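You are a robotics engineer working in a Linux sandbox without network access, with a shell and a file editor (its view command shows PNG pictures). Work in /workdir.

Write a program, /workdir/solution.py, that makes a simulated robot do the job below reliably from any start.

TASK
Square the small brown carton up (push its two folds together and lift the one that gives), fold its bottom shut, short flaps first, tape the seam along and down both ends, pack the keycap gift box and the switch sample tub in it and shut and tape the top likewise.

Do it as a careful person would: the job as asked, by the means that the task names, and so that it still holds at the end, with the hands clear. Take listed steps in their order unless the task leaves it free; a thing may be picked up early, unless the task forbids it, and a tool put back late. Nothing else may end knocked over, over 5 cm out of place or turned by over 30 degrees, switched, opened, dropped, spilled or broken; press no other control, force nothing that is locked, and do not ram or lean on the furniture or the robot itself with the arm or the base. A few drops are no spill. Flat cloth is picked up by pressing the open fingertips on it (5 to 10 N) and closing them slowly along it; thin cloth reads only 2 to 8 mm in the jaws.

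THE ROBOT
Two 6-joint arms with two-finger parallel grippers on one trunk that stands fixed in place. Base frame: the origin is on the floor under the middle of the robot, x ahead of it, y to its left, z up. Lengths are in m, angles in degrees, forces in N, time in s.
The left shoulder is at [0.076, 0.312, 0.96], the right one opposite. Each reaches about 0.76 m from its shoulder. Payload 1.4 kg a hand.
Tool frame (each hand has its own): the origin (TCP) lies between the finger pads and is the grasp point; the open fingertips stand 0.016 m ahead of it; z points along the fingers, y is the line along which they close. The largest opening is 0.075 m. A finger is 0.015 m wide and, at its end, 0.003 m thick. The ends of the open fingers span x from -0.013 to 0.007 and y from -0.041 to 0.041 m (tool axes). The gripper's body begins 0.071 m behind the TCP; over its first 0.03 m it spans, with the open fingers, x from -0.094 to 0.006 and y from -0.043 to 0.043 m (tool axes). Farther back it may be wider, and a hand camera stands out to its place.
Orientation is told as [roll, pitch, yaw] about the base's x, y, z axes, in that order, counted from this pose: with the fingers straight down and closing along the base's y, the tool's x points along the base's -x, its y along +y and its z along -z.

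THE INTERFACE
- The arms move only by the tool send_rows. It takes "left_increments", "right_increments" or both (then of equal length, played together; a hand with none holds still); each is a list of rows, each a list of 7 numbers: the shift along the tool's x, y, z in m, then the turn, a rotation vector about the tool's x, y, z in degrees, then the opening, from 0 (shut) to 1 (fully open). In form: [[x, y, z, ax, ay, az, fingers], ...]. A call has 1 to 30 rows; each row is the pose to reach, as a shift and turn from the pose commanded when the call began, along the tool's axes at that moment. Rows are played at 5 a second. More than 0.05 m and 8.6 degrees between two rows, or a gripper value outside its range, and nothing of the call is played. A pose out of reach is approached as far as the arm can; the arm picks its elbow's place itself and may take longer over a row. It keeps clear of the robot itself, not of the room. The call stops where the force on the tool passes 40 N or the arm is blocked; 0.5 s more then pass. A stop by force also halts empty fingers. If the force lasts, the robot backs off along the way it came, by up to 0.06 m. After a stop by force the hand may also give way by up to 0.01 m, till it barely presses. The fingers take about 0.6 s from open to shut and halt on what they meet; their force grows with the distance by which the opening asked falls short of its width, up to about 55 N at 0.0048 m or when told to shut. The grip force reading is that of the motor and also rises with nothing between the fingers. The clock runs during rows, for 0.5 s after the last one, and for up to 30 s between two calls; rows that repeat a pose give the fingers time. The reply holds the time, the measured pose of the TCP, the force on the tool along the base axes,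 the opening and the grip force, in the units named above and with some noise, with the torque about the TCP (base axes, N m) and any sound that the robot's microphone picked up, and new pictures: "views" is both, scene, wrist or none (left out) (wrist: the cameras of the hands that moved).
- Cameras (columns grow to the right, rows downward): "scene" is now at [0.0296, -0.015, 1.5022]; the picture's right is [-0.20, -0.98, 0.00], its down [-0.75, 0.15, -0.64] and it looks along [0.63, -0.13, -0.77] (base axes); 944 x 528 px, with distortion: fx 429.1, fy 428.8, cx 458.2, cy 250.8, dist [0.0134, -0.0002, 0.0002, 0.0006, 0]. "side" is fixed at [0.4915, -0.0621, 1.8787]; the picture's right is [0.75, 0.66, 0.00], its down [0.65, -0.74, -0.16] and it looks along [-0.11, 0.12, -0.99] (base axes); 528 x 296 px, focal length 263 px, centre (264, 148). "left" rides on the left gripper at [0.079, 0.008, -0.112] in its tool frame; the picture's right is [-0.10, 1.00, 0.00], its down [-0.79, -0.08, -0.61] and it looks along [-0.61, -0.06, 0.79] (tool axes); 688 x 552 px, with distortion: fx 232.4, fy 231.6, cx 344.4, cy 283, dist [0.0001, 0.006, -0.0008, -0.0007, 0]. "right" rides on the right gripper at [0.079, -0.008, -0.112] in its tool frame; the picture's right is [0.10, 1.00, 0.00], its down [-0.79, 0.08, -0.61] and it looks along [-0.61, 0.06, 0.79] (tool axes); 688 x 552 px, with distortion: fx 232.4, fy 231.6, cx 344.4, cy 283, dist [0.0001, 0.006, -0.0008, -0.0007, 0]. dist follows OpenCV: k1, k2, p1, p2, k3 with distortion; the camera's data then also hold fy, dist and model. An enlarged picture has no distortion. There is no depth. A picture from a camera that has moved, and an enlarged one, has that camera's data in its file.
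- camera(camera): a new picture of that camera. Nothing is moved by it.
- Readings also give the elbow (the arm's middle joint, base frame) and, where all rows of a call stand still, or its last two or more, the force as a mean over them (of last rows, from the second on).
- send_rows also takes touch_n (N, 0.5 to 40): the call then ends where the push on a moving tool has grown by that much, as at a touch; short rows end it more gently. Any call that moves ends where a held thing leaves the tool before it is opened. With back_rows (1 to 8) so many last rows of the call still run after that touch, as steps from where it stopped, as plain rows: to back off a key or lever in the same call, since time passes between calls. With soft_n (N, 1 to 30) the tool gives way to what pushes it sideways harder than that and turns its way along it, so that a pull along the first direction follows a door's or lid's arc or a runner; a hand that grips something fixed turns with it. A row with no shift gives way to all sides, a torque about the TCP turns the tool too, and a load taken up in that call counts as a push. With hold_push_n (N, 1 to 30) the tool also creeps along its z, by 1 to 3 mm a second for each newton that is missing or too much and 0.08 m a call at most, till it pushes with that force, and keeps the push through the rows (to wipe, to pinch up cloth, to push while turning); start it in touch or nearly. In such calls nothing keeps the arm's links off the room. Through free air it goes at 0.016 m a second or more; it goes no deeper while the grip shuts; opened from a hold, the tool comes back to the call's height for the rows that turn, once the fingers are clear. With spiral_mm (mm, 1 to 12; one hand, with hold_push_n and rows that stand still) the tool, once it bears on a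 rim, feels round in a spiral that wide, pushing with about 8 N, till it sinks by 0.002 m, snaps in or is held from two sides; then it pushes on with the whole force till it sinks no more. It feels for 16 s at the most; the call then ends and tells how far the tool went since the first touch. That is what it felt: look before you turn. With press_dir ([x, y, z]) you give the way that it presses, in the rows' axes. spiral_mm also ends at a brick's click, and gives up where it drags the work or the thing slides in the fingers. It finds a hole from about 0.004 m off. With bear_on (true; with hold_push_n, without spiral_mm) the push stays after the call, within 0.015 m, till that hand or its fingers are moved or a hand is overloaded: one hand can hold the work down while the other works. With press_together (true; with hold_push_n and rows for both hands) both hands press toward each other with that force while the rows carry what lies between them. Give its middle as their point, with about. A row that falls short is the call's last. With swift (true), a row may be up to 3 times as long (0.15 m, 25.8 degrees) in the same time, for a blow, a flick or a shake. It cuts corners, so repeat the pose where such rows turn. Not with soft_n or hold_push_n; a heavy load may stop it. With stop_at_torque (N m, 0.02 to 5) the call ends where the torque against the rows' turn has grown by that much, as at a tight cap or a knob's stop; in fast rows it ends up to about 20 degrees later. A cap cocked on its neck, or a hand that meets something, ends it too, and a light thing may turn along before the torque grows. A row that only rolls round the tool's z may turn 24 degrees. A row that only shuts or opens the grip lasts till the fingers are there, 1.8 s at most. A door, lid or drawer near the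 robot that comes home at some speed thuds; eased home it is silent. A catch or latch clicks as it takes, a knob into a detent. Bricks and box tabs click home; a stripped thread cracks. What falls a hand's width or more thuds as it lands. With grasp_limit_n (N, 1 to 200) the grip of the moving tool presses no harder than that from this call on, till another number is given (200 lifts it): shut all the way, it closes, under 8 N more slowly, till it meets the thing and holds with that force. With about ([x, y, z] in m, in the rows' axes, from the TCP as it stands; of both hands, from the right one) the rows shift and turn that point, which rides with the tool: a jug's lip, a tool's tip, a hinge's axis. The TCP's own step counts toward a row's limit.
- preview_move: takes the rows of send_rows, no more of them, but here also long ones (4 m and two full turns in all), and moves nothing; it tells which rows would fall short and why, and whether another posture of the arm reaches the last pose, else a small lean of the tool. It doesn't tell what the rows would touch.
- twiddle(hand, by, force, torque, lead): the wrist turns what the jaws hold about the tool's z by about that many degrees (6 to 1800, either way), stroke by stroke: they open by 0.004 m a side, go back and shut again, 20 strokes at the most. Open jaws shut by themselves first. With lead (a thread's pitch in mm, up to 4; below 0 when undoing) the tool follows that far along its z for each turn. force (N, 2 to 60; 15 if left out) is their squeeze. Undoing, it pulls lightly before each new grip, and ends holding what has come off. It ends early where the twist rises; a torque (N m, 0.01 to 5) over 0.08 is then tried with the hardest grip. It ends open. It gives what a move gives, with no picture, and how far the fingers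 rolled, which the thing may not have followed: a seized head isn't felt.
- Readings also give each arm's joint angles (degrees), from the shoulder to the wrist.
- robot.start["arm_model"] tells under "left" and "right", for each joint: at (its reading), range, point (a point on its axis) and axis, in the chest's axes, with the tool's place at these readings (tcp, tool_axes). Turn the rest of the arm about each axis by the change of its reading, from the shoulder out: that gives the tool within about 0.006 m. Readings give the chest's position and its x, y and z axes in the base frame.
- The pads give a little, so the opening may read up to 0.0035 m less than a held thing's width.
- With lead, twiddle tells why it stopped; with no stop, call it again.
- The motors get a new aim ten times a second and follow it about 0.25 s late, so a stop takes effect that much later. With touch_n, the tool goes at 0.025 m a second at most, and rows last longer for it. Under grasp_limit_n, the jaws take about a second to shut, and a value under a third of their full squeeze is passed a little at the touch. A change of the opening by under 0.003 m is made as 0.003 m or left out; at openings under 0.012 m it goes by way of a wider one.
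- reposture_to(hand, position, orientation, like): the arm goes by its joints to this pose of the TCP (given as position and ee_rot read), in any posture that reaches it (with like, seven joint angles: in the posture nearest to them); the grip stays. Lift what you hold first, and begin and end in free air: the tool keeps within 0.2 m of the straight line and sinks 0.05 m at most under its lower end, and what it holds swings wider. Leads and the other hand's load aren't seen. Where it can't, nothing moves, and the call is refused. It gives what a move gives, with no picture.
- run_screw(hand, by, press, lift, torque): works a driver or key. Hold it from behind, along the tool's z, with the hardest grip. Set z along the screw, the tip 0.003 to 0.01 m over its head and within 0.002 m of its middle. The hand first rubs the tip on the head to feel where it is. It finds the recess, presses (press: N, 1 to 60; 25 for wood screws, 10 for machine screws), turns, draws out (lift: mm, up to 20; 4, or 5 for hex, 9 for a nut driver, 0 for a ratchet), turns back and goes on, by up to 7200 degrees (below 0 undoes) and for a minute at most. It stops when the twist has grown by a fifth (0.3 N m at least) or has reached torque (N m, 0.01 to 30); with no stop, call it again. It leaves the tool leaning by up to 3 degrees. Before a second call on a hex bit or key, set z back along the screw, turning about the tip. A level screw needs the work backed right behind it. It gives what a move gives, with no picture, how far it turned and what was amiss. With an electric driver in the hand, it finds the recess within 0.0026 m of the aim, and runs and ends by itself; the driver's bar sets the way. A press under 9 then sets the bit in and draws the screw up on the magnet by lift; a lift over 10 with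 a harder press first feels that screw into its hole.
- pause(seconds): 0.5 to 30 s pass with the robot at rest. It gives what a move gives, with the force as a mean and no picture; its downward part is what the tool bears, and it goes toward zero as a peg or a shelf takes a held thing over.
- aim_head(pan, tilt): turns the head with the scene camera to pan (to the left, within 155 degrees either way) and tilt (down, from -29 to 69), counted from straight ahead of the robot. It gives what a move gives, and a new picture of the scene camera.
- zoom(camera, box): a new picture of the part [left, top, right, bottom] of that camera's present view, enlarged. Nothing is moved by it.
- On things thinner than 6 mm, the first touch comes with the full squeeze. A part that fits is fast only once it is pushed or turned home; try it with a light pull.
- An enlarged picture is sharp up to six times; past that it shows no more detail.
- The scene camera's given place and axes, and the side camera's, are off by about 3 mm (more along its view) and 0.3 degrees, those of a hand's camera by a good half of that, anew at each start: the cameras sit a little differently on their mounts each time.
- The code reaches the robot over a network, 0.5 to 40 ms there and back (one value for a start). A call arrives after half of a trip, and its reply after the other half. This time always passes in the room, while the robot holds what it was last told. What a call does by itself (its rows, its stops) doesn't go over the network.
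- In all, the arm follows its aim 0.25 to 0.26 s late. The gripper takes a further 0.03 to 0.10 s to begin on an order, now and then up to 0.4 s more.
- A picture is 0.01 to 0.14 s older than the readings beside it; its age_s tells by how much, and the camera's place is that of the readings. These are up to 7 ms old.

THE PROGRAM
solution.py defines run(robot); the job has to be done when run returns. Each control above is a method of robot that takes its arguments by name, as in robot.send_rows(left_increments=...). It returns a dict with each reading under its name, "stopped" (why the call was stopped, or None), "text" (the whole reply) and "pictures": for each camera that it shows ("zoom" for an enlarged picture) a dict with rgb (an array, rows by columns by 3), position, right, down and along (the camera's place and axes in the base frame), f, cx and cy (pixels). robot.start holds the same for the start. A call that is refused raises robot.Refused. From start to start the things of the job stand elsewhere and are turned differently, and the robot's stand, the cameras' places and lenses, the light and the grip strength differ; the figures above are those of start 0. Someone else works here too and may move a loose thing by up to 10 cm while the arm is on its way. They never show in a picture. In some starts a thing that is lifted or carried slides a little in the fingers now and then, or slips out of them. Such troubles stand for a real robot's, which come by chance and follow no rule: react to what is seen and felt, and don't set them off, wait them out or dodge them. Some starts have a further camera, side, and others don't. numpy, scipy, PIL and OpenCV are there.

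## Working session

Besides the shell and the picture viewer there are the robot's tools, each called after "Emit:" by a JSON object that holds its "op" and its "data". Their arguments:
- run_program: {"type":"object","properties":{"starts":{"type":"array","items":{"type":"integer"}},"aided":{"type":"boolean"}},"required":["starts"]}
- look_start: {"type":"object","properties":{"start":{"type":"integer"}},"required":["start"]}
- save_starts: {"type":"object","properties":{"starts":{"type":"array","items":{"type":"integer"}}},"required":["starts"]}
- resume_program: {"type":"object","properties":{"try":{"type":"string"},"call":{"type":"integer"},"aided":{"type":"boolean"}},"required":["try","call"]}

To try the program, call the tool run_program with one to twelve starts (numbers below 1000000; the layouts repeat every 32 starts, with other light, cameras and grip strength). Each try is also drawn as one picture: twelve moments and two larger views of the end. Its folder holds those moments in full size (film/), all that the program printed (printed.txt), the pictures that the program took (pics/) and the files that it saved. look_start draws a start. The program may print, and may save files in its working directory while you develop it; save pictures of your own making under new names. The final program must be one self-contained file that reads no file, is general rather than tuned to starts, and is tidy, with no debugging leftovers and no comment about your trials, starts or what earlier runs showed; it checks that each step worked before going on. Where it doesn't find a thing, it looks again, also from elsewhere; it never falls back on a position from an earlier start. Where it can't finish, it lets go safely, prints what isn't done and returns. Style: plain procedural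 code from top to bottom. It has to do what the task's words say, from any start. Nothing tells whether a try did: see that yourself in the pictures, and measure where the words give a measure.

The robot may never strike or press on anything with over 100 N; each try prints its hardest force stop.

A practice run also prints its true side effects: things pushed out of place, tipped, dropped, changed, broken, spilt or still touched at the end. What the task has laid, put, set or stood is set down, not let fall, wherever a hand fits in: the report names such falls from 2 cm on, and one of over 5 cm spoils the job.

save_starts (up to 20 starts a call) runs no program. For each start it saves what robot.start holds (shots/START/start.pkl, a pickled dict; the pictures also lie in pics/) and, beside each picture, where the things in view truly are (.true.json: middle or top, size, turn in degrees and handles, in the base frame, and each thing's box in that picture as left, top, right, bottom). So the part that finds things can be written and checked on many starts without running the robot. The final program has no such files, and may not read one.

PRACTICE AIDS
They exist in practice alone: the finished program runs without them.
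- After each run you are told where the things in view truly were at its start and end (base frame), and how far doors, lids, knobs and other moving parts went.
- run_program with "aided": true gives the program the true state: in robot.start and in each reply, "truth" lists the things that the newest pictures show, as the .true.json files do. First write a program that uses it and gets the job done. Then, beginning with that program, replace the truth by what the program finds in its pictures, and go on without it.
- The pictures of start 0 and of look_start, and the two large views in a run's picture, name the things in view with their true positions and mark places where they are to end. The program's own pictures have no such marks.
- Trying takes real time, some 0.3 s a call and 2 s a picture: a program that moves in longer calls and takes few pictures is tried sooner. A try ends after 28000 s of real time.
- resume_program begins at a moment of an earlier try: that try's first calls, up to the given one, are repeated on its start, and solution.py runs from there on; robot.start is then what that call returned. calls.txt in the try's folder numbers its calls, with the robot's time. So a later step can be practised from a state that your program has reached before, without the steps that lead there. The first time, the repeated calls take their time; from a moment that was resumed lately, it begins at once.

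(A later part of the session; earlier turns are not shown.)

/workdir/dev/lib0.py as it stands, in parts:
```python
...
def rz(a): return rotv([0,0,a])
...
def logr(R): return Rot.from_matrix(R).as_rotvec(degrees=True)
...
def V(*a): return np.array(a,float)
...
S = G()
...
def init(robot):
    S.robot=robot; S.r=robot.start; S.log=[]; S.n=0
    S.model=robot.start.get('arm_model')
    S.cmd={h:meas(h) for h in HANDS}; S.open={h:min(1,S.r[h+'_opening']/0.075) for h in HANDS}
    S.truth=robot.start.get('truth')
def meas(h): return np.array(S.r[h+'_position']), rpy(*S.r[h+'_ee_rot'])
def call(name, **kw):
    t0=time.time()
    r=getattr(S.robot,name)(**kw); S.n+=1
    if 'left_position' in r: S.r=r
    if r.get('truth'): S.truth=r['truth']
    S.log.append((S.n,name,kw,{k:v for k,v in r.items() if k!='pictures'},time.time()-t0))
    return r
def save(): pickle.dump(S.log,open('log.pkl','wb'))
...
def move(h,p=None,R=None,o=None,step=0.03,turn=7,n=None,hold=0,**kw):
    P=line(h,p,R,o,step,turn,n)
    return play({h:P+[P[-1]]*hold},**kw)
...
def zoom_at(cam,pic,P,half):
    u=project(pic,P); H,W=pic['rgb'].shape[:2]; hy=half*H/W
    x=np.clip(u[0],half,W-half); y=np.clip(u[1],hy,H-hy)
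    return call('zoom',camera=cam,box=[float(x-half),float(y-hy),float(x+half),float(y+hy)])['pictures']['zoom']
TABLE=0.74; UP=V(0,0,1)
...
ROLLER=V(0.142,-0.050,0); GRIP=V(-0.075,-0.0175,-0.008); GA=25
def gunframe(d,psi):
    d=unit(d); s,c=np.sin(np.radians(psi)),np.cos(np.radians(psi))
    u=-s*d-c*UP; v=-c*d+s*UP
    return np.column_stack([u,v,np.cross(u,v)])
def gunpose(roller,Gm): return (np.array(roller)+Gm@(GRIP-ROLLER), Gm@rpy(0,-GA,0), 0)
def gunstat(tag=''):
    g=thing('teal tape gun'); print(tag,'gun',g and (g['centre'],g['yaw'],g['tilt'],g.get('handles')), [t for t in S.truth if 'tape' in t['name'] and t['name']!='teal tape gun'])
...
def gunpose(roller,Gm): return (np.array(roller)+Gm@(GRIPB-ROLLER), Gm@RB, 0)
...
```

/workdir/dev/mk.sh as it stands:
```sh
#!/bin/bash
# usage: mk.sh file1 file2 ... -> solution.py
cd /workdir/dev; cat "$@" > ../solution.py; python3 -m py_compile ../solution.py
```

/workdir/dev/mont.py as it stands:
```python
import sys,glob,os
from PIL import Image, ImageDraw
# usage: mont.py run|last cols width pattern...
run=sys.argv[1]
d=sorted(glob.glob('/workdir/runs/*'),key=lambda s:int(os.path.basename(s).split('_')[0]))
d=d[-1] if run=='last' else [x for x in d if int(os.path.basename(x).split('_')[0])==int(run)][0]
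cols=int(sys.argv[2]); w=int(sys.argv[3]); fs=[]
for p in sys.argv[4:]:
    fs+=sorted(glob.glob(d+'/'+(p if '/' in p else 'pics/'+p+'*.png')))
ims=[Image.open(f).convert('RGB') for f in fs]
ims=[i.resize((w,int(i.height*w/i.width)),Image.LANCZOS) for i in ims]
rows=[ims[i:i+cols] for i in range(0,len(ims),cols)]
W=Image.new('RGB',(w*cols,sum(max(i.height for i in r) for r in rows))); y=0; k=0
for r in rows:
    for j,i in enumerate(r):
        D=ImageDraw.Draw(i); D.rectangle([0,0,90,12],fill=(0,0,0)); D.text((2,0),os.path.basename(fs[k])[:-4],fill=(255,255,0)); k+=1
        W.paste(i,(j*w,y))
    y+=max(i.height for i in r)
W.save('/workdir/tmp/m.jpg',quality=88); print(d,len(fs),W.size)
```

Emit:
{"op": "run_program", "data": {"starts": [3], "aided": true}}

```text
start 3: the program ran to its end; ended at 37 s after 12 calls; force stops 0; side effects: parcel carton left is still touched; parcel gun is still touched; picture: runs/015_start3/film.png
truly, at the start (base frame, m): small brown carton middle [0.407, -0.033, 0.742], turned -95.0 degrees; keycap gift box middle [0.382, 0.204, 0.758], turned -169.0 degrees; small brown carton inside top [0.363, -0.029, 0.818], turned -95.0 degrees; switch sample tub middle [0.513, 0.301, 0.761], turned 41.0 degrees; folded green t-shirt middle [0.386, 0.564, 0.77], turned -89.0 degrees; folded green t-shirt middle [0.383, 0.555, 0.75], turned -91.0 degrees; teal tape gun middle [0.473, -0.458, 0.769], turned -2.0 degrees; small brown carton right bottom flap middle [0.306, -0.21, 0.744], turned to -0.0 degrees (shut 90.0, open 0.0); small brown carton right wall middle [0.391, -0.218, 0.744], turned to 2.0 degrees (shut 90.0, open 0.0); small brown carton back bottom flap middle [0.306, -0.175, 0.751], turned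 to 0.0 degrees (shut 90.0, open 0.0); small brown carton back wall middle [0.394, -0.183, 0.751], turned to 178.0 degrees (shut 90.0, open 0.0); small brown carton back top flap middle [0.483, -0.19, 0.751], turned to 0.0 degrees (shut 90.0, open 0.0)
truly, at the end (base frame, m): small brown carton middle [0.408, -0.038, 0.742], turned -95.0 degrees; keycap gift box middle [0.382, 0.204, 0.758], turned -169.0 degrees; small brown carton inside top [0.364, -0.034, 0.818], turned -95.0 degrees; switch sample tub middle [0.513, 0.301, 0.761], turned 41.0 degrees; small brown carton left wall middle [0.411, -0.003, 0.748], turned to 2.0 degrees (shut 90.0, open 0.0); teal tape gun middle [0.378, -0.257, 0.95], turned -107.0 degrees; small brown carton left bottom flap middle [0.327, 0.004, 0.748], turned to 0.0 degrees (shut 90.0, open 0.0); small brown carton left top flap middle [0.496, -0.011, 0.748], turned to 0.0 degrees (shut 90.0, open 0.0); small brown carton front bottom flap middle [0.32, -0.03, 0.742], turned to 0.0 degrees (shut 90.0, open 0.0); small brown carton front top flap middle [0.497, -0.046, 0.742], turned to 0.0 degrees (shut 90.0, open 0.0); small brown carton back wall middle [0.395, -0.188, 0.751], turned to 178.0 degrees (shut 90.0, open 0.0); small brown carton back bottom flap middle [0.306, -0.18, 0.751], turned to 0.0 degrees (shut 90.0, open 0.0); small brown carton back top flap middle [0.483, -0.196, 0.751], turned to 0.0 degrees (shut 90.0, open 0.0); macro pad leaflet middle [0.671, -0.15, 0.873], turned 90.0 degrees; pad keycap middle [0.808, 0.053, 0.746], turned 93.0 degrees; pad keycap middle [0.808, 0.101, 0.746], turned 87.0 degrees
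truly, parts that move: small brown carton right bottom flap turns from 90 (shut) to 0 (open) degrees: -0 at the start, -0 to -0 on the way, -0 at the end; small brown carton right wall turns from 90 (shut) to 0 (open) degrees: 2 at the start, 2 to 2 on the way, 2 at the end; small brown carton back bottom flap turns from 90 (shut) to 0 (open) degrees: 0 at the start, 0 to 0 on the way, 0 at the end; small brown carton back wall turns from 90 (shut) to 0 (open) degrees: 178 at the start, 178 to 178 on the way, 178 at the end; small brown carton back top flap turns from 90 (shut) to 0 (open) degrees: 0 at the start, 0 to 0 on the way, 0 at the end; small brown carton left wall turns from 90 (shut) to 0 (open) degrees: 2 at the start, 2 to 2 on the way, 2 at the end; small brown carton left bottom flap turns from 90 (shut) to 0 (open) degrees: 0 at the start, 0 to 0 on the way, 0 at the end; small brown carton left top flap turns from 90 (shut) to 0 (open) degrees: 0 at the start, 0 to 0 on the way, 0 at the end
[2] grip r p=402,-473,766 d=-0.3,0.1,0.0 dR=-0,-0,0 F=2,-1,4 o=21.9
[3] turned r p=468,-551,768 d=1.6,-0.4,2.1 dR=0,-0,-1 F=-3,2,2 o=21.9
0.8534343325088083
 gun ([0.498, -0.487, 0.769], 52.0, 0, [[0.454, -0.571, 0.769]]) []
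expected [ 0.4948 -0.4844  0.769 ] 53.0
[9] gripB r p=481,-531,770 d=-0.5,0.1,1.0 dR=0,-0,-0 F=0,0,2 o=21.9
[10] lift r p=480,-534,911 d=-1.2,-3.5,-7.9 dR=-2,1,0 F=-0,-0,-5 o=21.9
 gun ([0.494, -0.492, 0.906], 52.0, 3, [[0.451, -0.576, 0.911]]) []
[12] up r p=384,-232,992 d=-5.8,-0.6,-12.2 dR=-0,3,1 F=4,1,-3 o=21.9
 gun ([0.378, -0.257, 0.95], -107.0, 88, [[0.383, -0.225, 1.039]]) []
```

```bash
cd /workdir/dev; python3 mont.py last 2 800 '01[01]_scene' '01[01]_right' '01[23]_scene' '01[23]_right'
```

```text
/workdir/runs/015_start3 4 (1600, 1088)
```

View /workdir/tmp/m.jpg

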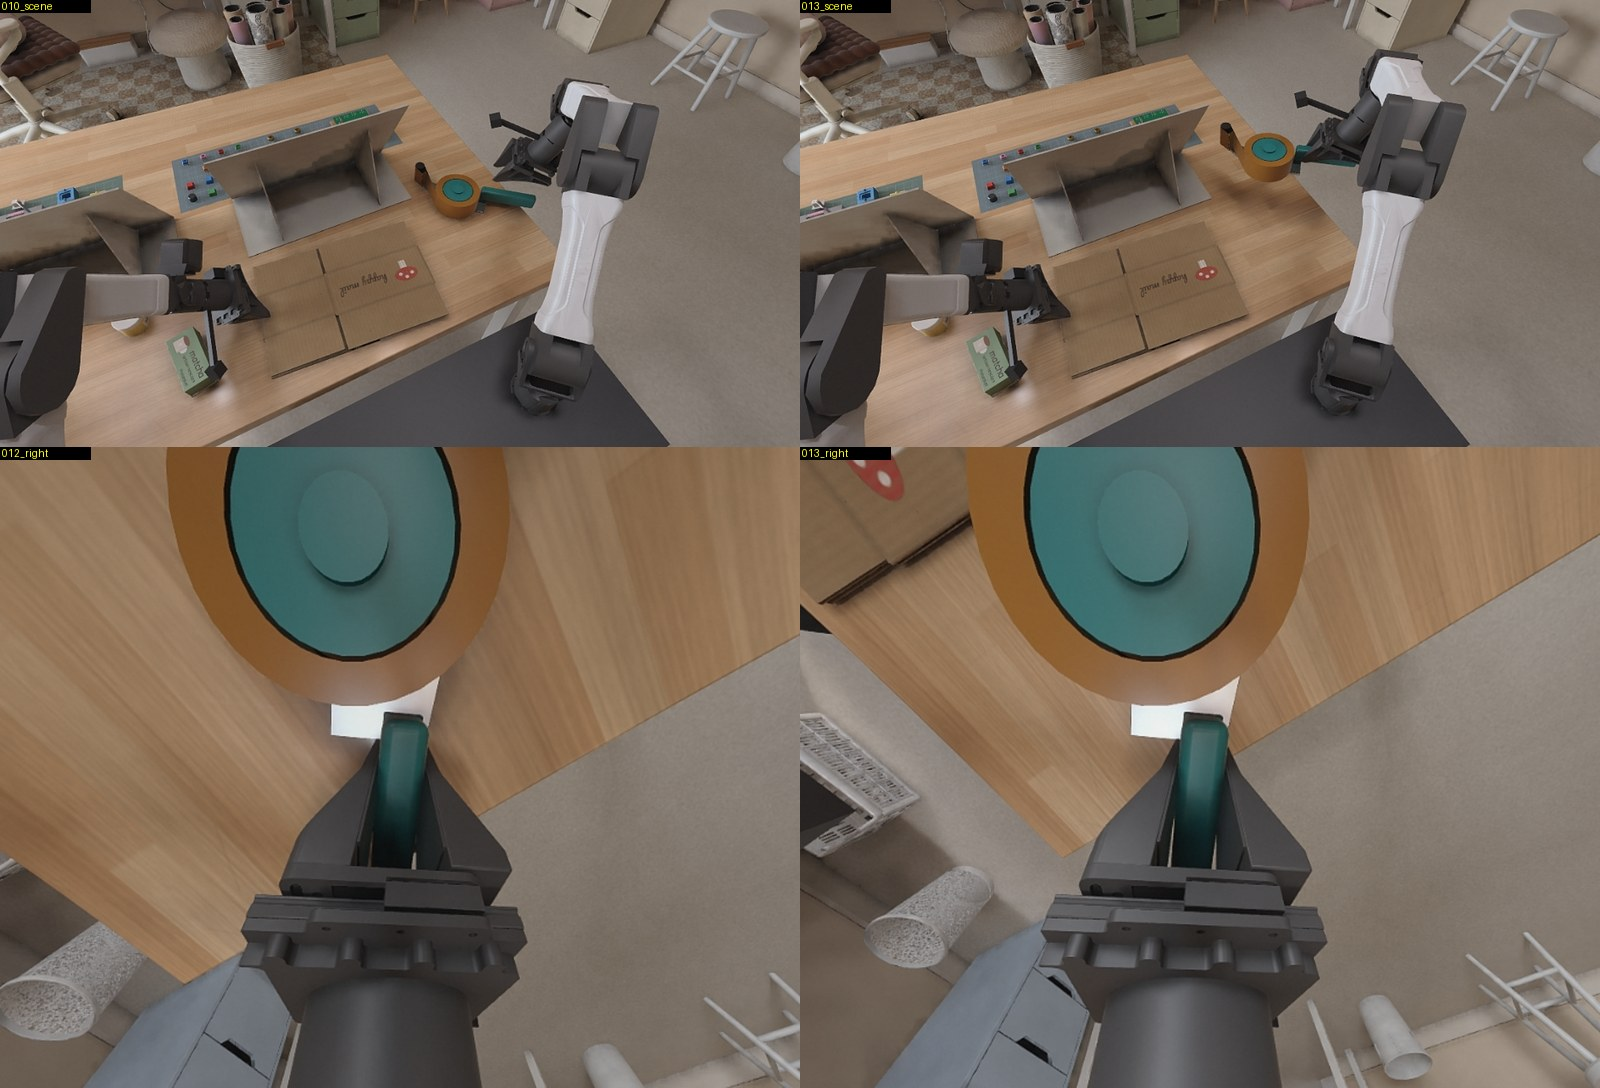

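```bash
cd /workdir/dev; cat >> lib0.py <<'E'
def rollerof():
    p,R=meas('right'); Gm=R@RB.T; return p-Gm@(GRIPB-ROLLER)
def gshow(tag):
    p,R=meas('right'); c,C=S.cmd['right']; rc=c-C@RB.T@(GRIPB-ROLLER); r=rollerof(); f=lambda v,n=0:','.join(f'{x:.{n}f}' for x in v)
    print(f"[{S.n}] {tag} roller={f(r*1000)} d={f((r-rc)*1000,1)} dR={f(logr(R@C.T),1)} F={f(S.r['right_wrist_force'])} T={f(S.r['right_torque'],2)} o={S.r['right_opening']*1000:.1f}"+(f" STOP {S.r['stopped']}" if S.r['stopped'] else ''))
E
cat > e6.py <<'E'
def run(robot):
    init(robot)
    try:
        cc=V(0.408,-0.038,TABLE); Y=rz(-5); ex=Y@V(0,-1,0); ez=Y@V(1,0,0); S.open={'left':0,'right':0}
        r0=cc+0.22*ex+V(0,0,0.0122+0.012); Gu=gunframe(-ex,10)
        pic=call('aim_head',pan=-20,tilt=60)['pictures']['scene']
        move('right',*gunpose(r0+0.03*UP,Gu),step=0.005,hold=2); gshow('hover')
        for dz in (0.016,0.010,0.004,-0.002):
            move('right',*gunpose(r0+dz*UP,Gu),step=0.003,hold=2); gshow(f'dz {dz}')
        zoom_at('scene',pic,r0+0.02*UP,80)
        for s in (0.01,0.02,0.04,0.08,0.12):
            r=move('right',*gunpose(r0-0.002*UP-s*ex,Gu),step=0.005); gshow(f's {s}')
        zoom_at('scene',pic,r0-0.06*ex+0.02*UP,80)
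        r=move('right',*gunpose(r0+0.04*UP-0.16*ex,Gu),step=0.005,views='wrist'); gshow('air'); gunstat()
        zoom_at('scene',pic,r0-0.06*ex+0.02*UP,80)
    finally:
        save()
E
./mk.sh lib0.py e6.py; python3 dry.py 15 12
```

```text
dry ok 15 calls 18 s; margins {'left': 99, 'right': 18}
```

Emit:
{"op": "resume_program", "data": {"try": "015_start3", "call": 12, "aided": true}}

```text
start 3: the program ran to its end; ended at 56 s after 15 calls; force stops 0; side effects: parcel carton left is still touched; parcel gun is still touched; picture: runs/016_start3/film.png
truly, at the start (base frame, m): small brown carton middle [0.407, -0.033, 0.742], turned -95.0 degrees; keycap gift box middle [0.382, 0.204, 0.758], turned -169.0 degrees; small brown carton inside top [0.363, -0.029, 0.818], turned -95.0 degrees; switch sample tub middle [0.513, 0.301, 0.761], turned 41.0 degrees; folded green t-shirt middle [0.386, 0.564, 0.77], turned -89.0 degrees; folded green t-shirt middle [0.383, 0.555, 0.75], turned -91.0 degrees; teal tape gun middle [0.473, -0.458, 0.769], turned -2.0 degrees; small brown carton right bottom flap middle [0.306, -0.21, 0.744], turned to -0.0 degrees (shut 90.0, open 0.0); small brown carton right wall middle [0.391, -0.218, 0.744], turned to 2.0 degrees (shut 90.0, open 0.0); small brown carton back bottom flap middle [0.306, -0.175, 0.751], turned to 0.0 degrees (shut 90.0, open 0.0); small brown carton back wall middle [0.394, -0.183, 0.751], turned to 178.0 degrees (shut 90.0, open 0.0); small brown carton back top flap middle [0.483, -0.19, 0.751], turned to 0.0 degrees (shut 90.0, open 0.0)
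truly, at the end (base frame, m): small brown carton middle [0.408, -0.039, 0.742], turned -95.0 degrees; keycap gift box middle [0.382, 0.204, 0.758], turned -169.0 degrees; small brown carton inside top [0.364, -0.035, 0.818], turned -95.0 degrees; switch sample tub middle [0.513, 0.301, 0.761], turned 41.0 degrees; small brown carton left wall middle [0.411, -0.004, 0.748], turned to 2.0 degrees (shut 90.0, open 0.0); teal tape gun middle [0.403, -0.121, 0.957], turned -81.0 degrees; small brown carton left bottom flap middle [0.327, 0.004, 0.748], turned to 0.0 degrees (shut 90.0, open 0.0); small brown carton left top flap middle [0.496, -0.012, 0.748], turned to 0.0 degrees (shut 90.0, open 0.0); small brown carton front bottom flap middle [0.32, -0.031, 0.742], turned to 0.0 degrees (shut 90.0, open 0.0); small brown carton front top flap middle [0.497, -0.047, 0.742], turned to 0.0 degrees (shut 90.0, open 0.0); small brown carton back wall middle [0.395, -0.188, 0.751], turned to 178.0 degrees (shut 90.0, open 0.0); small brown carton back bottom flap middle [0.306, -0.18, 0.751], turned to 0.0 degrees (shut 90.0, open 0.0); small brown carton back top flap middle [0.483, -0.196, 0.751], turned to 0.0 degrees (shut 90.0, open 0.0); macro pad leaflet middle [0.671, -0.15, 0.873], turned 90.0 degrees; pad keycap middle [0.808, 0.053, 0.746], turned 93.0 degrees; pad keycap middle [0.808, 0.101, 0.746], turned 87.0 degrees
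truly, parts that move: small brown carton right bottom flap turns from 90 (shut) to 0 (open) degrees: -0 at the start, -0 to -0 on the way, -0 at the end; small brown carton right wall turns from 90 (shut) to 0 (open) degrees: 2 at the start, 2 to 2 on the way, 2 at the end; small brown carton back bottom flap turns from 90 (shut) to 0 (open) degrees: 0 at the start, 0 to 0 on the way, 0 at the end; small brown carton back wall turns from 90 (shut) to 0 (open) degrees: 178 at the start, 178 to 178 on the way, 178 at the end; small brown carton back top flap turns from 90 (shut) to 0 (open) degrees: 0 at the start, 0 to 0 on the way, 0 at the end; small brown carton left wall turns from 90 (shut) to 0 (open) degrees: 2 at the start, 2 to 2 on the way, 2 at the end; small brown carton left bottom flap turns from 90 (shut) to 0 (open) degrees: 0 at the start, 0 to 0 on the way, 0 at the end; small brown carton left top flap turns from 90 (shut) to 0 (open) degrees: 0 at the start, 0 to 0 on the way, 0 at the end
[2] hover roller=387,-257,793 d=-1.9,0.6,-1.4 dR=-0.0,0.3,-0.4 F=-1,0,-3 T=0.13,0.02,0.00 o=21.9
[3] dz 0.016 roller=388,-257,779 d=-1.3,0.6,-1.5 dR=-0.0,0.5,-0.3 F=-1,-0,-3 T=0.09,0.00,-0.02 o=21.9
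[4] dz 0.01 roller=388,-256,774 d=-0.6,0.8,-0.2 dR=0.0,0.4,-0.3 F=-1,0,-3 T=0.13,0.01,0.00 o=21.9
[5] dz 0.004 roller=388,-257,767 d=-0.7,0.7,-0.8 dR=-0.0,0.5,-0.3 F=-1,-0,-2 T=0.15,0.01,-0.03 o=21.9
[6] dz -0.002 roller=392,-256,764 d=2.7,1.1,2.2 dR=0.2,-0.2,-0.3 F=-0,1,-1 T=0.11,0.15,0.04 o=21.9
[8] s 0.01 roller=394,-248,764 d=4.7,-0.4,2.2 dR=-0.2,-0.5,-0.3 F=-3,-2,-3 T=0.09,0.13,0.01 o=21.9
[9] s 0.02 roller=394,-237,764 d=3.8,-0.2,2.1 dR=-0.2,-0.5,-0.2 F=-2,-2,-4 T=0.12,-0.01,0.02 o=21.9
[10] s 0.04 roller=396,-219,764 d=4.1,-1.4,2.1 dR=-0.4,-0.4,-0.0 F=-2,-2,-4 T=0.15,0.05,0.02 o=21.9
[11] s 0.08 roller=401,-178,765 d=5.6,-0.4,2.7 dR=-0.3,-0.6,0.3 F=-1,-2,-4 T=0.15,0.00,0.00 o=21.9
[12] s 0.12 roller=407,-138,766 d=8.1,-0.3,3.9 dR=-0.3,-0.8,0.5 F=-2,-2,-4 T=0.18,0.00,0.01 o=21.9
[14] air roller=409,-98,809 d=6.0,0.1,4.9 dR=-0.2,-1.0,0.5 F=-1,-2,-5 T=0.16,-0.03,0.03 o=21.9
 gun ([0.403, -0.121, 0.957], -81.0, 92, [[0.402, -0.09, 1.046]]) []
```

```bash
cd /workdir/dev; python3 mont.py last 2 800 '*zoom' '0[12][5-9]_scene' 
```

```text
/workdir/runs/016_start3 5 (1600, 1337)
```

View /workdir/tmp/m.jpg

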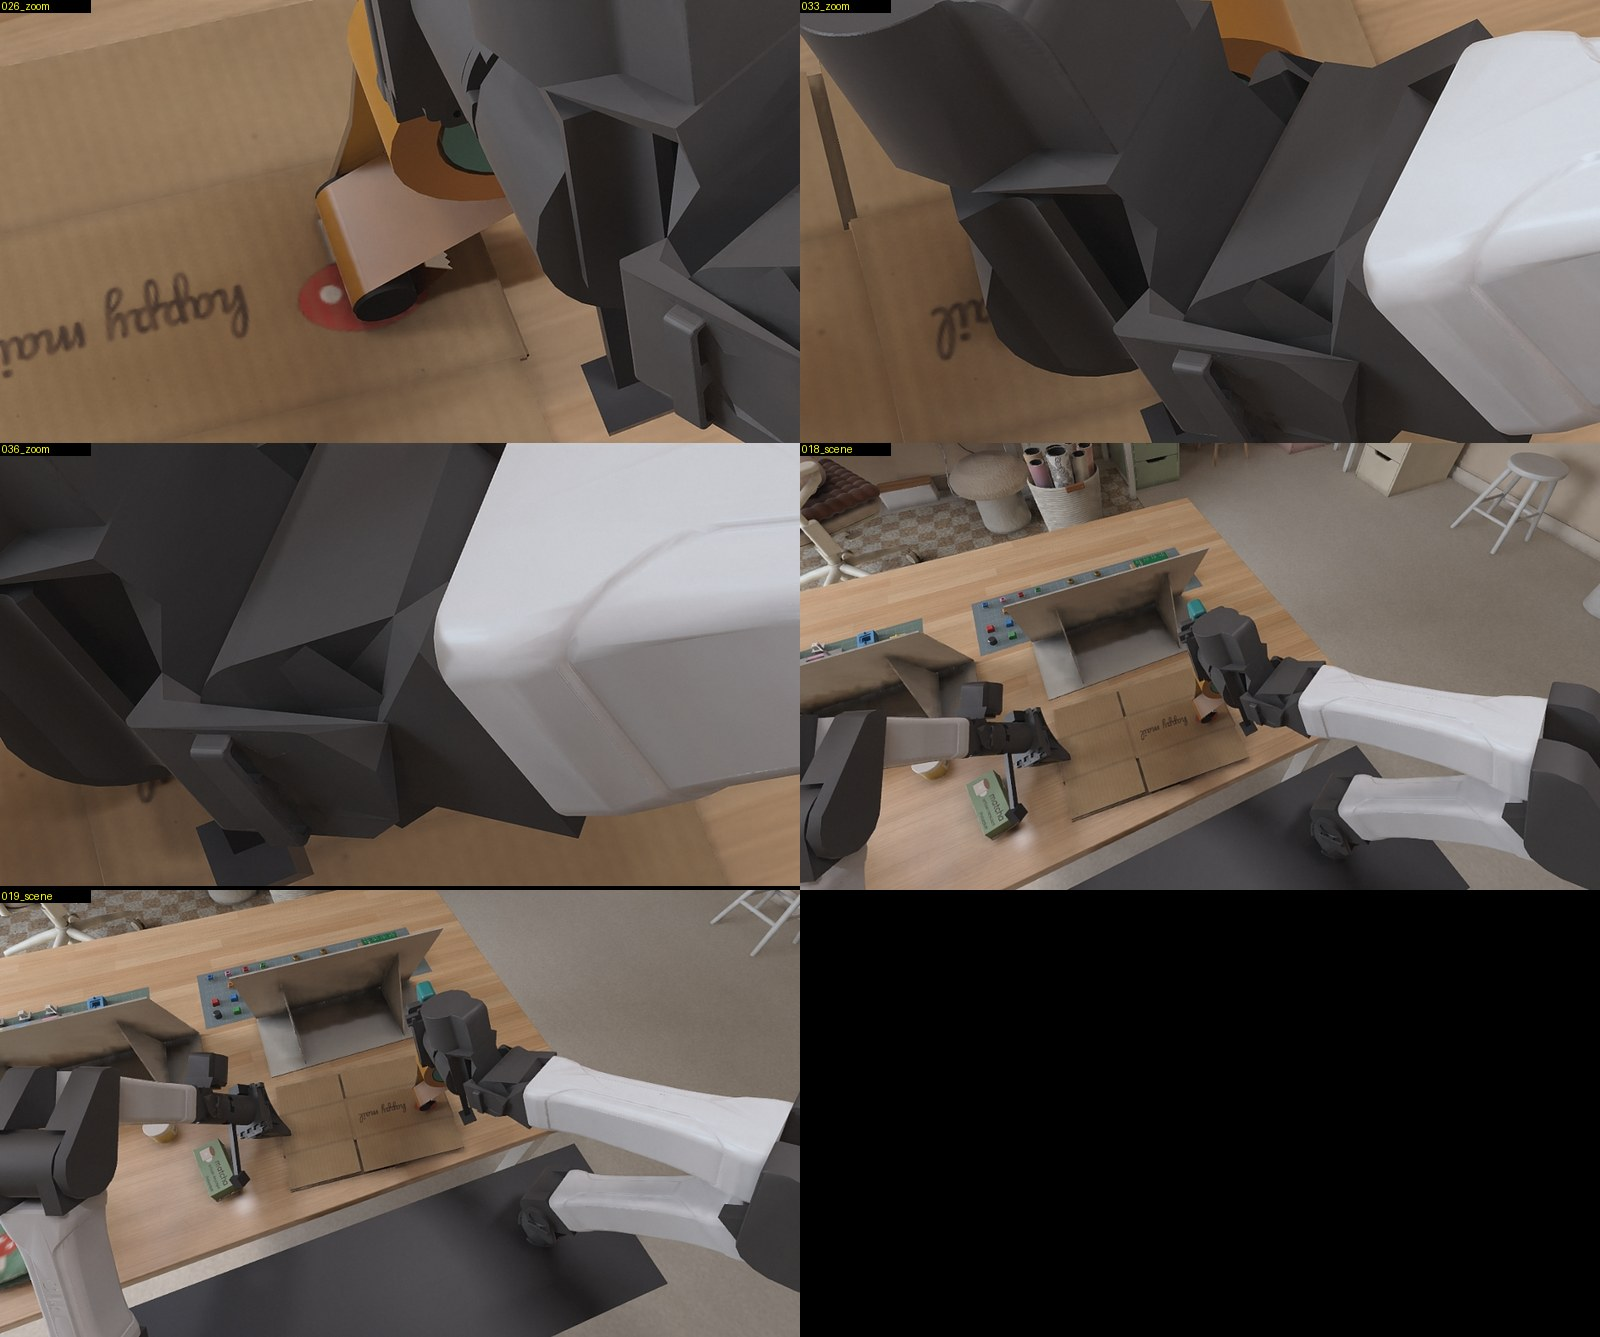

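```bash
cd /workdir; ls runs/016_start3/film runs/016_start3; cd dev; python3 mont.py last 2 800 'film/*end*' '03[4-5]_right'
```

```text
runs/016_start3:
calls.txt
film
film.png
log.pkl
pics
printed.txt
solution.py

runs/016_start3/film:
00_0s.png
01_6s.png
02_12s.png
03_18s.png
04_26s.png
05_33s.png
06_37s.png
07_38s.png
08_43s.png
09_49s.png
10_56s.png
11_56s.png
/workdir/runs/016_start3 1 (1600, 641)
```

View /workdir/runs/016_start3/film.png

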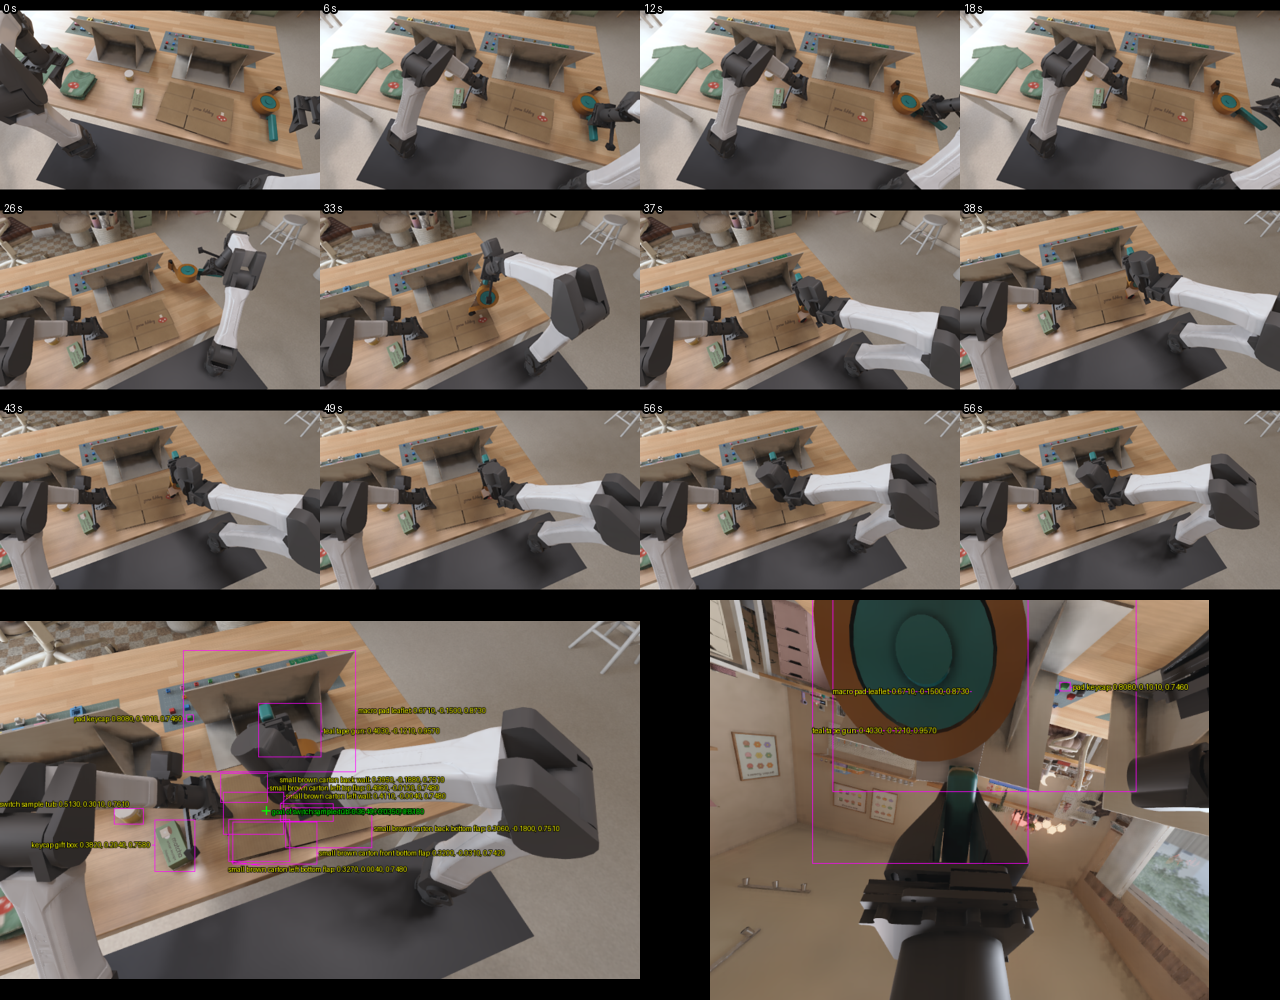

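```bash
cd /workdir/dev; tail -3 ../runs/016_start3/calls.txt | cut -c1-150; cat > e6.py <<'E'
def run(robot):
    init(robot)
    try:
        cc=V(0.408,-0.038,TABLE); Y=rz(-5); ex=Y@V(0,-1,0); ez=Y@V(1,0,0); S.open={'left':0,'right':0}
        r0=cc+0.22*ex+V(0,0,0.0122+0.012); Gu=gunframe(-ex,10)
        s=call('camera',camera='side')['pictures']['side']; zoom_at('side',s,r0-0.08*ex,50)
        s=call('camera',camera='left')['pictures']['left']; zoom_at('left',s,r0-0.08*ex,120)
    finally:
        save()
E
./mk.sh lib0.py e6.py
```

```text
25 53.1 s zoom
26 56.1 s send_rows
27 56.1 s zoom
```

Emit:
{"op": "resume_program", "data": {"try": "016_start3", "call": 27, "aided": true}}

```text
start 3: the program ran to its end; ended at 56 s after 4 calls; force stops 0; side effects: parcel carton left is still touched; parcel gun is still touched; picture: runs/017_start3/film.png
truly, at the start (base frame, m): small brown carton middle [0.407, -0.033, 0.742], turned -95.0 degrees; keycap gift box middle [0.382, 0.204, 0.758], turned -169.0 degrees; small brown carton inside top [0.363, -0.029, 0.818], turned -95.0 degrees; switch sample tub middle [0.513, 0.301, 0.761], turned 41.0 degrees; folded green t-shirt middle [0.386, 0.564, 0.77], turned -89.0 degrees; folded green t-shirt middle [0.383, 0.555, 0.75], turned -91.0 degrees; teal tape gun middle [0.473, -0.458, 0.769], turned -2.0 degrees; small brown carton right bottom flap middle [0.306, -0.21, 0.744], turned to -0.0 degrees (shut 90.0, open 0.0); small brown carton right wall middle [0.391, -0.218, 0.744], turned to 2.0 degrees (shut 90.0, open 0.0); small brown carton back bottom flap middle [0.306, -0.175, 0.751], turned to 0.0 degrees (shut 90.0, open 0.0); small brown carton back wall middle [0.394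, -0.183, 0.751], turned to 178.0 degrees (shut 90.0, open 0.0); small brown carton back top flap middle [0.483, -0.19, 0.751], turned to 0.0 degrees (shut 90.0, open 0.0)
truly, at the end (base frame, m): small brown carton middle [0.408, -0.039, 0.742], turned -95.0 degrees; keycap gift box middle [0.382, 0.204, 0.758], turned -169.0 degrees; small brown carton inside top [0.364, -0.035, 0.818], turned -95.0 degrees; switch sample tub middle [0.513, 0.301, 0.761], turned 41.0 degrees; small brown carton left wall middle [0.411, -0.004, 0.748], turned to 2.0 degrees (shut 90.0, open 0.0); teal tape gun middle [0.403, -0.121, 0.957], turned -81.0 degrees; small brown carton left bottom flap middle [0.327, 0.004, 0.748], turned to 0.0 degrees (shut 90.0, open 0.0); small brown carton left top flap middle [0.496, -0.012, 0.748], turned to 0.0 degrees (shut 90.0, open 0.0); small brown carton front bottom flap middle [0.32, -0.031, 0.742], turned to 0.0 degrees (shut 90.0, open 0.0); small brown carton front top flap middle [0.497, -0.047, 0.742], turned to 0.0 degrees (shut 90.0, open 0.0); small brown carton back wall middle [0.395, -0.188, 0.751], turned to 178.0 degrees (shut 90.0, open 0.0); small brown carton back bottom flap middle [0.306, -0.18, 0.751], turned to 0.0 degrees (shut 90.0, open 0.0); small brown carton back top flap middle [0.483, -0.196, 0.751], turned to 0.0 degrees (shut 90.0, open 0.0); macro pad leaflet middle [0.671, -0.15, 0.873], turned 90.0 degrees; pad keycap middle [0.808, 0.053, 0.746], turned 93.0 degrees; pad keycap middle [0.808, 0.101, 0.746], turned 87.0 degrees
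truly, parts that move: small brown carton right bottom flap turns from 90 (shut) to 0 (open) degrees: -0 at the start, -0 to -0 on the way, -0 at the end; small brown carton right wall turns from 90 (shut) to 0 (open) degrees: 2 at the start, 2 to 2 on the way, 2 at the end; small brown carton back bottom flap turns from 90 (shut) to 0 (open) degrees: 0 at the start, 0 to 0 on the way, 0 at the end; small brown carton back wall turns from 90 (shut) to 0 (open) degrees: 178 at the start, 178 to 178 on the way, 178 at the end; small brown carton back top flap turns from 90 (shut) to 0 (open) degrees: 0 at the start, 0 to 0 on the way, 0 at the end; small brown carton left wall turns from 90 (shut) to 0 (open) degrees: 2 at the start, 2 to 2 on the way, 2 at the end; small brown carton left bottom flap turns from 90 (shut) to 0 (open) degrees: 0 at the start, 0 to 0 on the way, 0 at the end; small brown carton left top flap turns from 90 (shut) to 0 (open) degrees: 0 at the start, 0 to 0 on the way, 0 at the end
```

```bash
cd /workdir/dev; python3 mont.py last 2 700 '*zoom' '03*_side' '03*_left'
```

```text
/workdir/runs/017_start3 3 (1400, 949)
```

View /workdir/tmp/m.jpg

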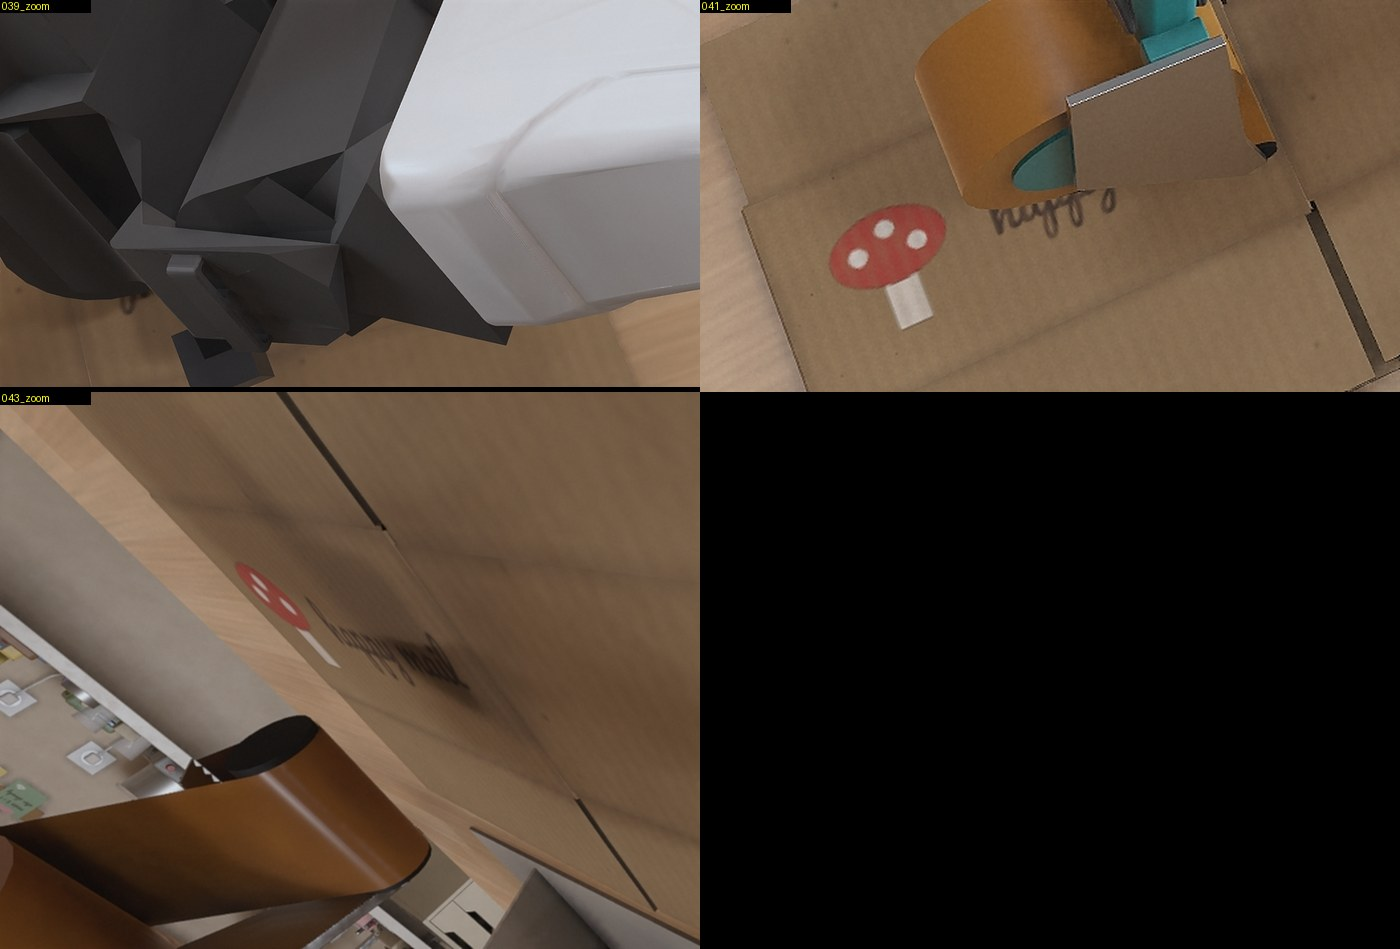

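```bash
cd /workdir/dev; python3 mont.py 5 3 560 '*zoom'
```

```text
/workdir/runs/005_start3 6 (1680, 892)
```

View /workdir/tmp/m.jpg

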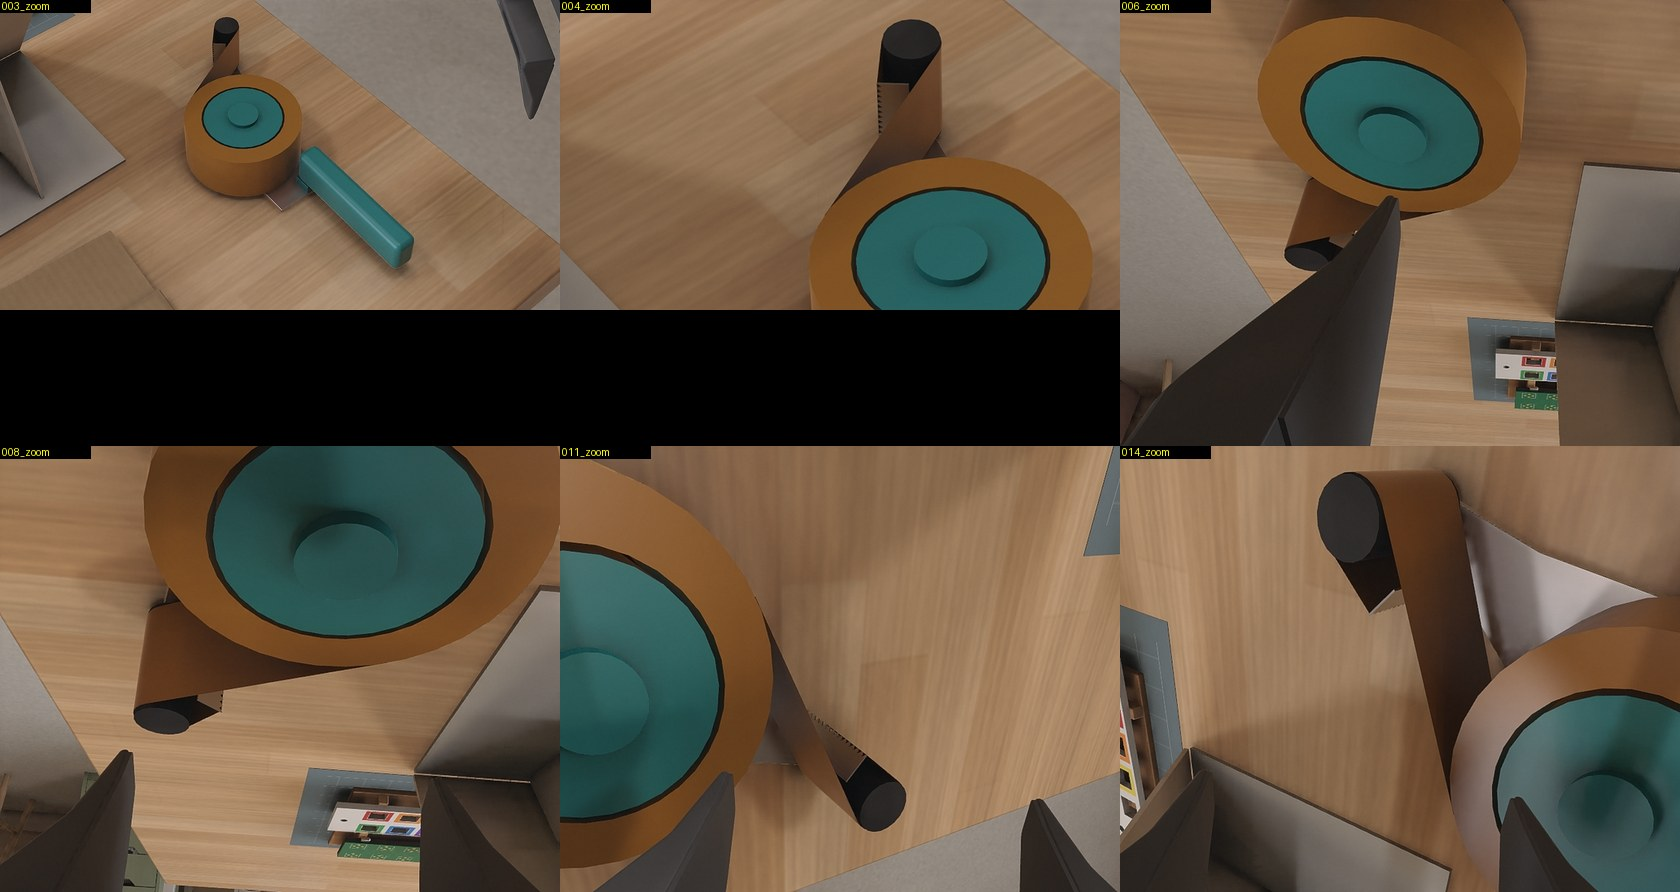

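```bash
cd /workdir/dev; cat > e6.py <<'E'
def run(robot):
    init(robot)
    try:
        cc=V(0.408,-0.038,TABLE); Y=rz(-5); ex=Y@V(0,-1,0); ez=Y@V(1,0,0); S.open={'left':0,'right':0}
        r0=cc+0.22*ex+V(0,0,0.0122+0.012); Gu=gunframe(-ex,10)
        s=call('camera',camera='left')['pictures']['left']
        move('right',*gunpose(r0+0.01*UP,Gu),step=0.005,hold=2); gshow('hover')
        for dz in (0.002,-0.006,-0.012):
            move('right',*gunpose(r0+dz*UP,Gu),step=0.003,hold=2); gshow(f'dz {dz}')
        zoom_at('left',s,r0,58)
        for x in (0.01,0.03,0.06,0.12):
            r=move('right',*gunpose(r0-0.012*UP-x*ex,Gu),step=0.005); gshow(f's {x}')
        zoom_at('left',s,r0-0.10*ex,80)
        r=move('right',*gunpose(r0+0.04*UP-0.16*ex,Gu),step=0.005); gshow('air'); gunstat()
        zoom_at('left',s,r0-0.12*ex,110)
        s=call('camera',camera='side')['pictures']['side']; zoom_at('side',s,r0-0.08*ex,50)
    finally:
        save()
E
./mk.sh lib0.py e6.py; python3 dry.py 15 12
```

```text
dry ok 15 calls 17 s; margins {'left': 99, 'right': 16}
```

Emit:
{"op": "resume_program", "data": {"try": "015_start3", "call": 12, "aided": true}}

```text
start 3: the program ran to its end; ended at 54 s after 15 calls; force stops 0; side effects: parcel carton left is still touched; parcel gun is still touched; picture: runs/018_start3/film.png
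truly, at the start (base frame, m): small brown carton middle [0.407, -0.033, 0.742], turned -95.0 degrees; keycap gift box middle [0.382, 0.204, 0.758], turned -169.0 degrees; small brown carton inside top [0.363, -0.029, 0.818], turned -95.0 degrees; switch sample tub middle [0.513, 0.301, 0.761], turned 41.0 degrees; folded green t-shirt middle [0.386, 0.564, 0.77], turned -89.0 degrees; folded green t-shirt middle [0.383, 0.555, 0.75], turned -91.0 degrees; teal tape gun middle [0.473, -0.458, 0.769], turned -2.0 degrees; small brown carton right bottom flap middle [0.306, -0.21, 0.744], turned to -0.0 degrees (shut 90.0, open 0.0); small brown carton right wall middle [0.391, -0.218, 0.744], turned to 2.0 degrees (shut 90.0, open 0.0); small brown carton back bottom flap middle [0.306, -0.175, 0.751], turned to 0.0 degrees (shut 90.0, open 0.0); small brown carton back wall middle [0.394, -0.183, 0.751], turned to 178.0 degrees (shut 90.0, open 0.0); small brown carton back top flap middle [0.483, -0.19, 0.751], turned to 0.0 degrees (shut 90.0, open 0.0)
truly, at the end (base frame, m): small brown carton middle [0.408, -0.039, 0.742], turned -95.0 degrees; keycap gift box middle [0.382, 0.204, 0.758], turned -169.0 degrees; small brown carton inside top [0.364, -0.035, 0.818], turned -95.0 degrees; switch sample tub middle [0.513, 0.301, 0.761], turned 41.0 degrees; small brown carton left wall middle [0.411, -0.004, 0.748], turned to 2.0 degrees (shut 90.0, open 0.0); teal tape gun middle [0.404, -0.122, 0.957], turned -81.0 degrees; small brown carton left bottom flap middle [0.327, 0.004, 0.748], turned to 0.0 degrees (shut 90.0, open 0.0); small brown carton left top flap middle [0.496, -0.012, 0.748], turned to 0.0 degrees (shut 90.0, open 0.0); small brown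 carton front bottom flap middle [0.32, -0.031, 0.742], turned to 0.0 degrees (shut 90.0, open 0.0); small brown carton front top flap middle [0.497, -0.047, 0.742], turned to 0.0 degrees (shut 90.0, open 0.0); small brown carton back wall middle [0.395, -0.188, 0.751], turned to 178.0 degrees (shut 90.0, open 0.0); small brown carton back bottom flap middle [0.306, -0.18, 0.751], turned to 0.0 degrees (shut 90.0, open 0.0); small brown carton back top flap middle [0.483, -0.196, 0.751], turned to 0.0 degrees (shut 90.0, open 0.0); macro pad leaflet middle [0.671, -0.15, 0.873], turned 90.0 degrees; pad keycap middle [0.808, 0.053, 0.746], turned 93.0 degrees; pad keycap middle [0.808, 0.101, 0.746], turned 87.0 degrees
truly, parts that move: small brown carton right bottom flap turns from 90 (shut) to 0 (open) degrees: -0 at the start, -0 to -0 on the way, -0 at the end; small brown carton right wall turns from 90 (shut) to 0 (open) degrees: 2 at the start, 2 to 2 on the way, 2 at the end; small brown carton back bottom flap turns from 90 (shut) to 0 (open) degrees: 0 at the start, 0 to 0 on the way, 0 at the end; small brown carton back wall turns from 90 (shut) to 0 (open) degrees: 178 at the start, 178 to 178 on the way, 178 at the end; small brown carton back top flap turns from 90 (shut) to 0 (open) degrees: 0 at the start, 0 to 0 on the way, 0 at the end; small brown carton left wall turns from 90 (shut) to 0 (open) degrees: 2 at the start, 2 to 2 on the way, 2 at the end; small brown carton left bottom flap turns from 90 (shut) to 0 (open) degrees: 0 at the start, 0 to 0 on the way, 0 at the end; small brown carton left top flap turns from 90 (shut) to 0 (open) degrees: 0 at the start, 0 to 0 on the way, 0 at the end
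[2] hover roller=388,-257,773 d=-1.2,-0.1,-0.8 dR=-0.1,0.4,-0.3 F=-2,1,-2 T=0.12,0.01,-0.04 o=21.9
[3] dz 0.002 roller=388,-256,765 d=-1.0,0.7,-0.8 dR=-0.1,0.4,-0.2 F=-0,-0,-2 T=0.15,0.05,0.00 o=21.9
[4] dz -0.006 roller=398,-254,764 d=9.6,2.8,5.7 dR=0.4,-1.3,-0.3 F=-2,-1,0 T=0.10,0.12,0.04 o=21.9
[5] dz -0.012 roller=405,-252,764 d=16.0,4.8,11.4 dR=0.8,-2.7,-0.5 F=-0,-0,2 T=0.14,0.17,0.03 o=21.9
[7] s 0.01 roller=405,-246,764 d=15.7,0.9,11.6 dR=0.2,-2.8,-0.7 F=-1,-2,-1 T=0.13,-0.01,0.01 o=21.9
[8] s 0.03 roller=410,-227,764 d=18.1,0.2,11.7 dR=0.1,-2.9,-0.9 F=-2,-2,-2 T=0.09,0.02,0.03 o=21.9
[9] s 0.06 roller=411,-195,764 d=17.1,2.3,11.7 dR=0.3,-2.8,-0.6 F=0,-1,-1 T=0.10,0.03,0.02 o=21.9
[10] s 0.12 roller=417,-137,764 d=17.3,0.9,11.9 dR=0.3,-2.8,-0.5 F=-1,-2,-2 T=0.15,-0.01,0.02 o=21.9
[12] air roller=410,-99,810 d=7.3,-0.8,5.7 dR=-0.3,-1.2,0.4 F=0,-2,-5 T=0.14,-0.03,0.04 o=21.9
 gun ([0.404, -0.122, 0.957], -81.0, 92, [[0.403, -0.09, 1.047]]) []
```

```bash
cd /workdir/dev; python3 mont.py last 2 700 '*zoom'
```

```text
/workdir/runs/018_start3 4 (1400, 1114)
```

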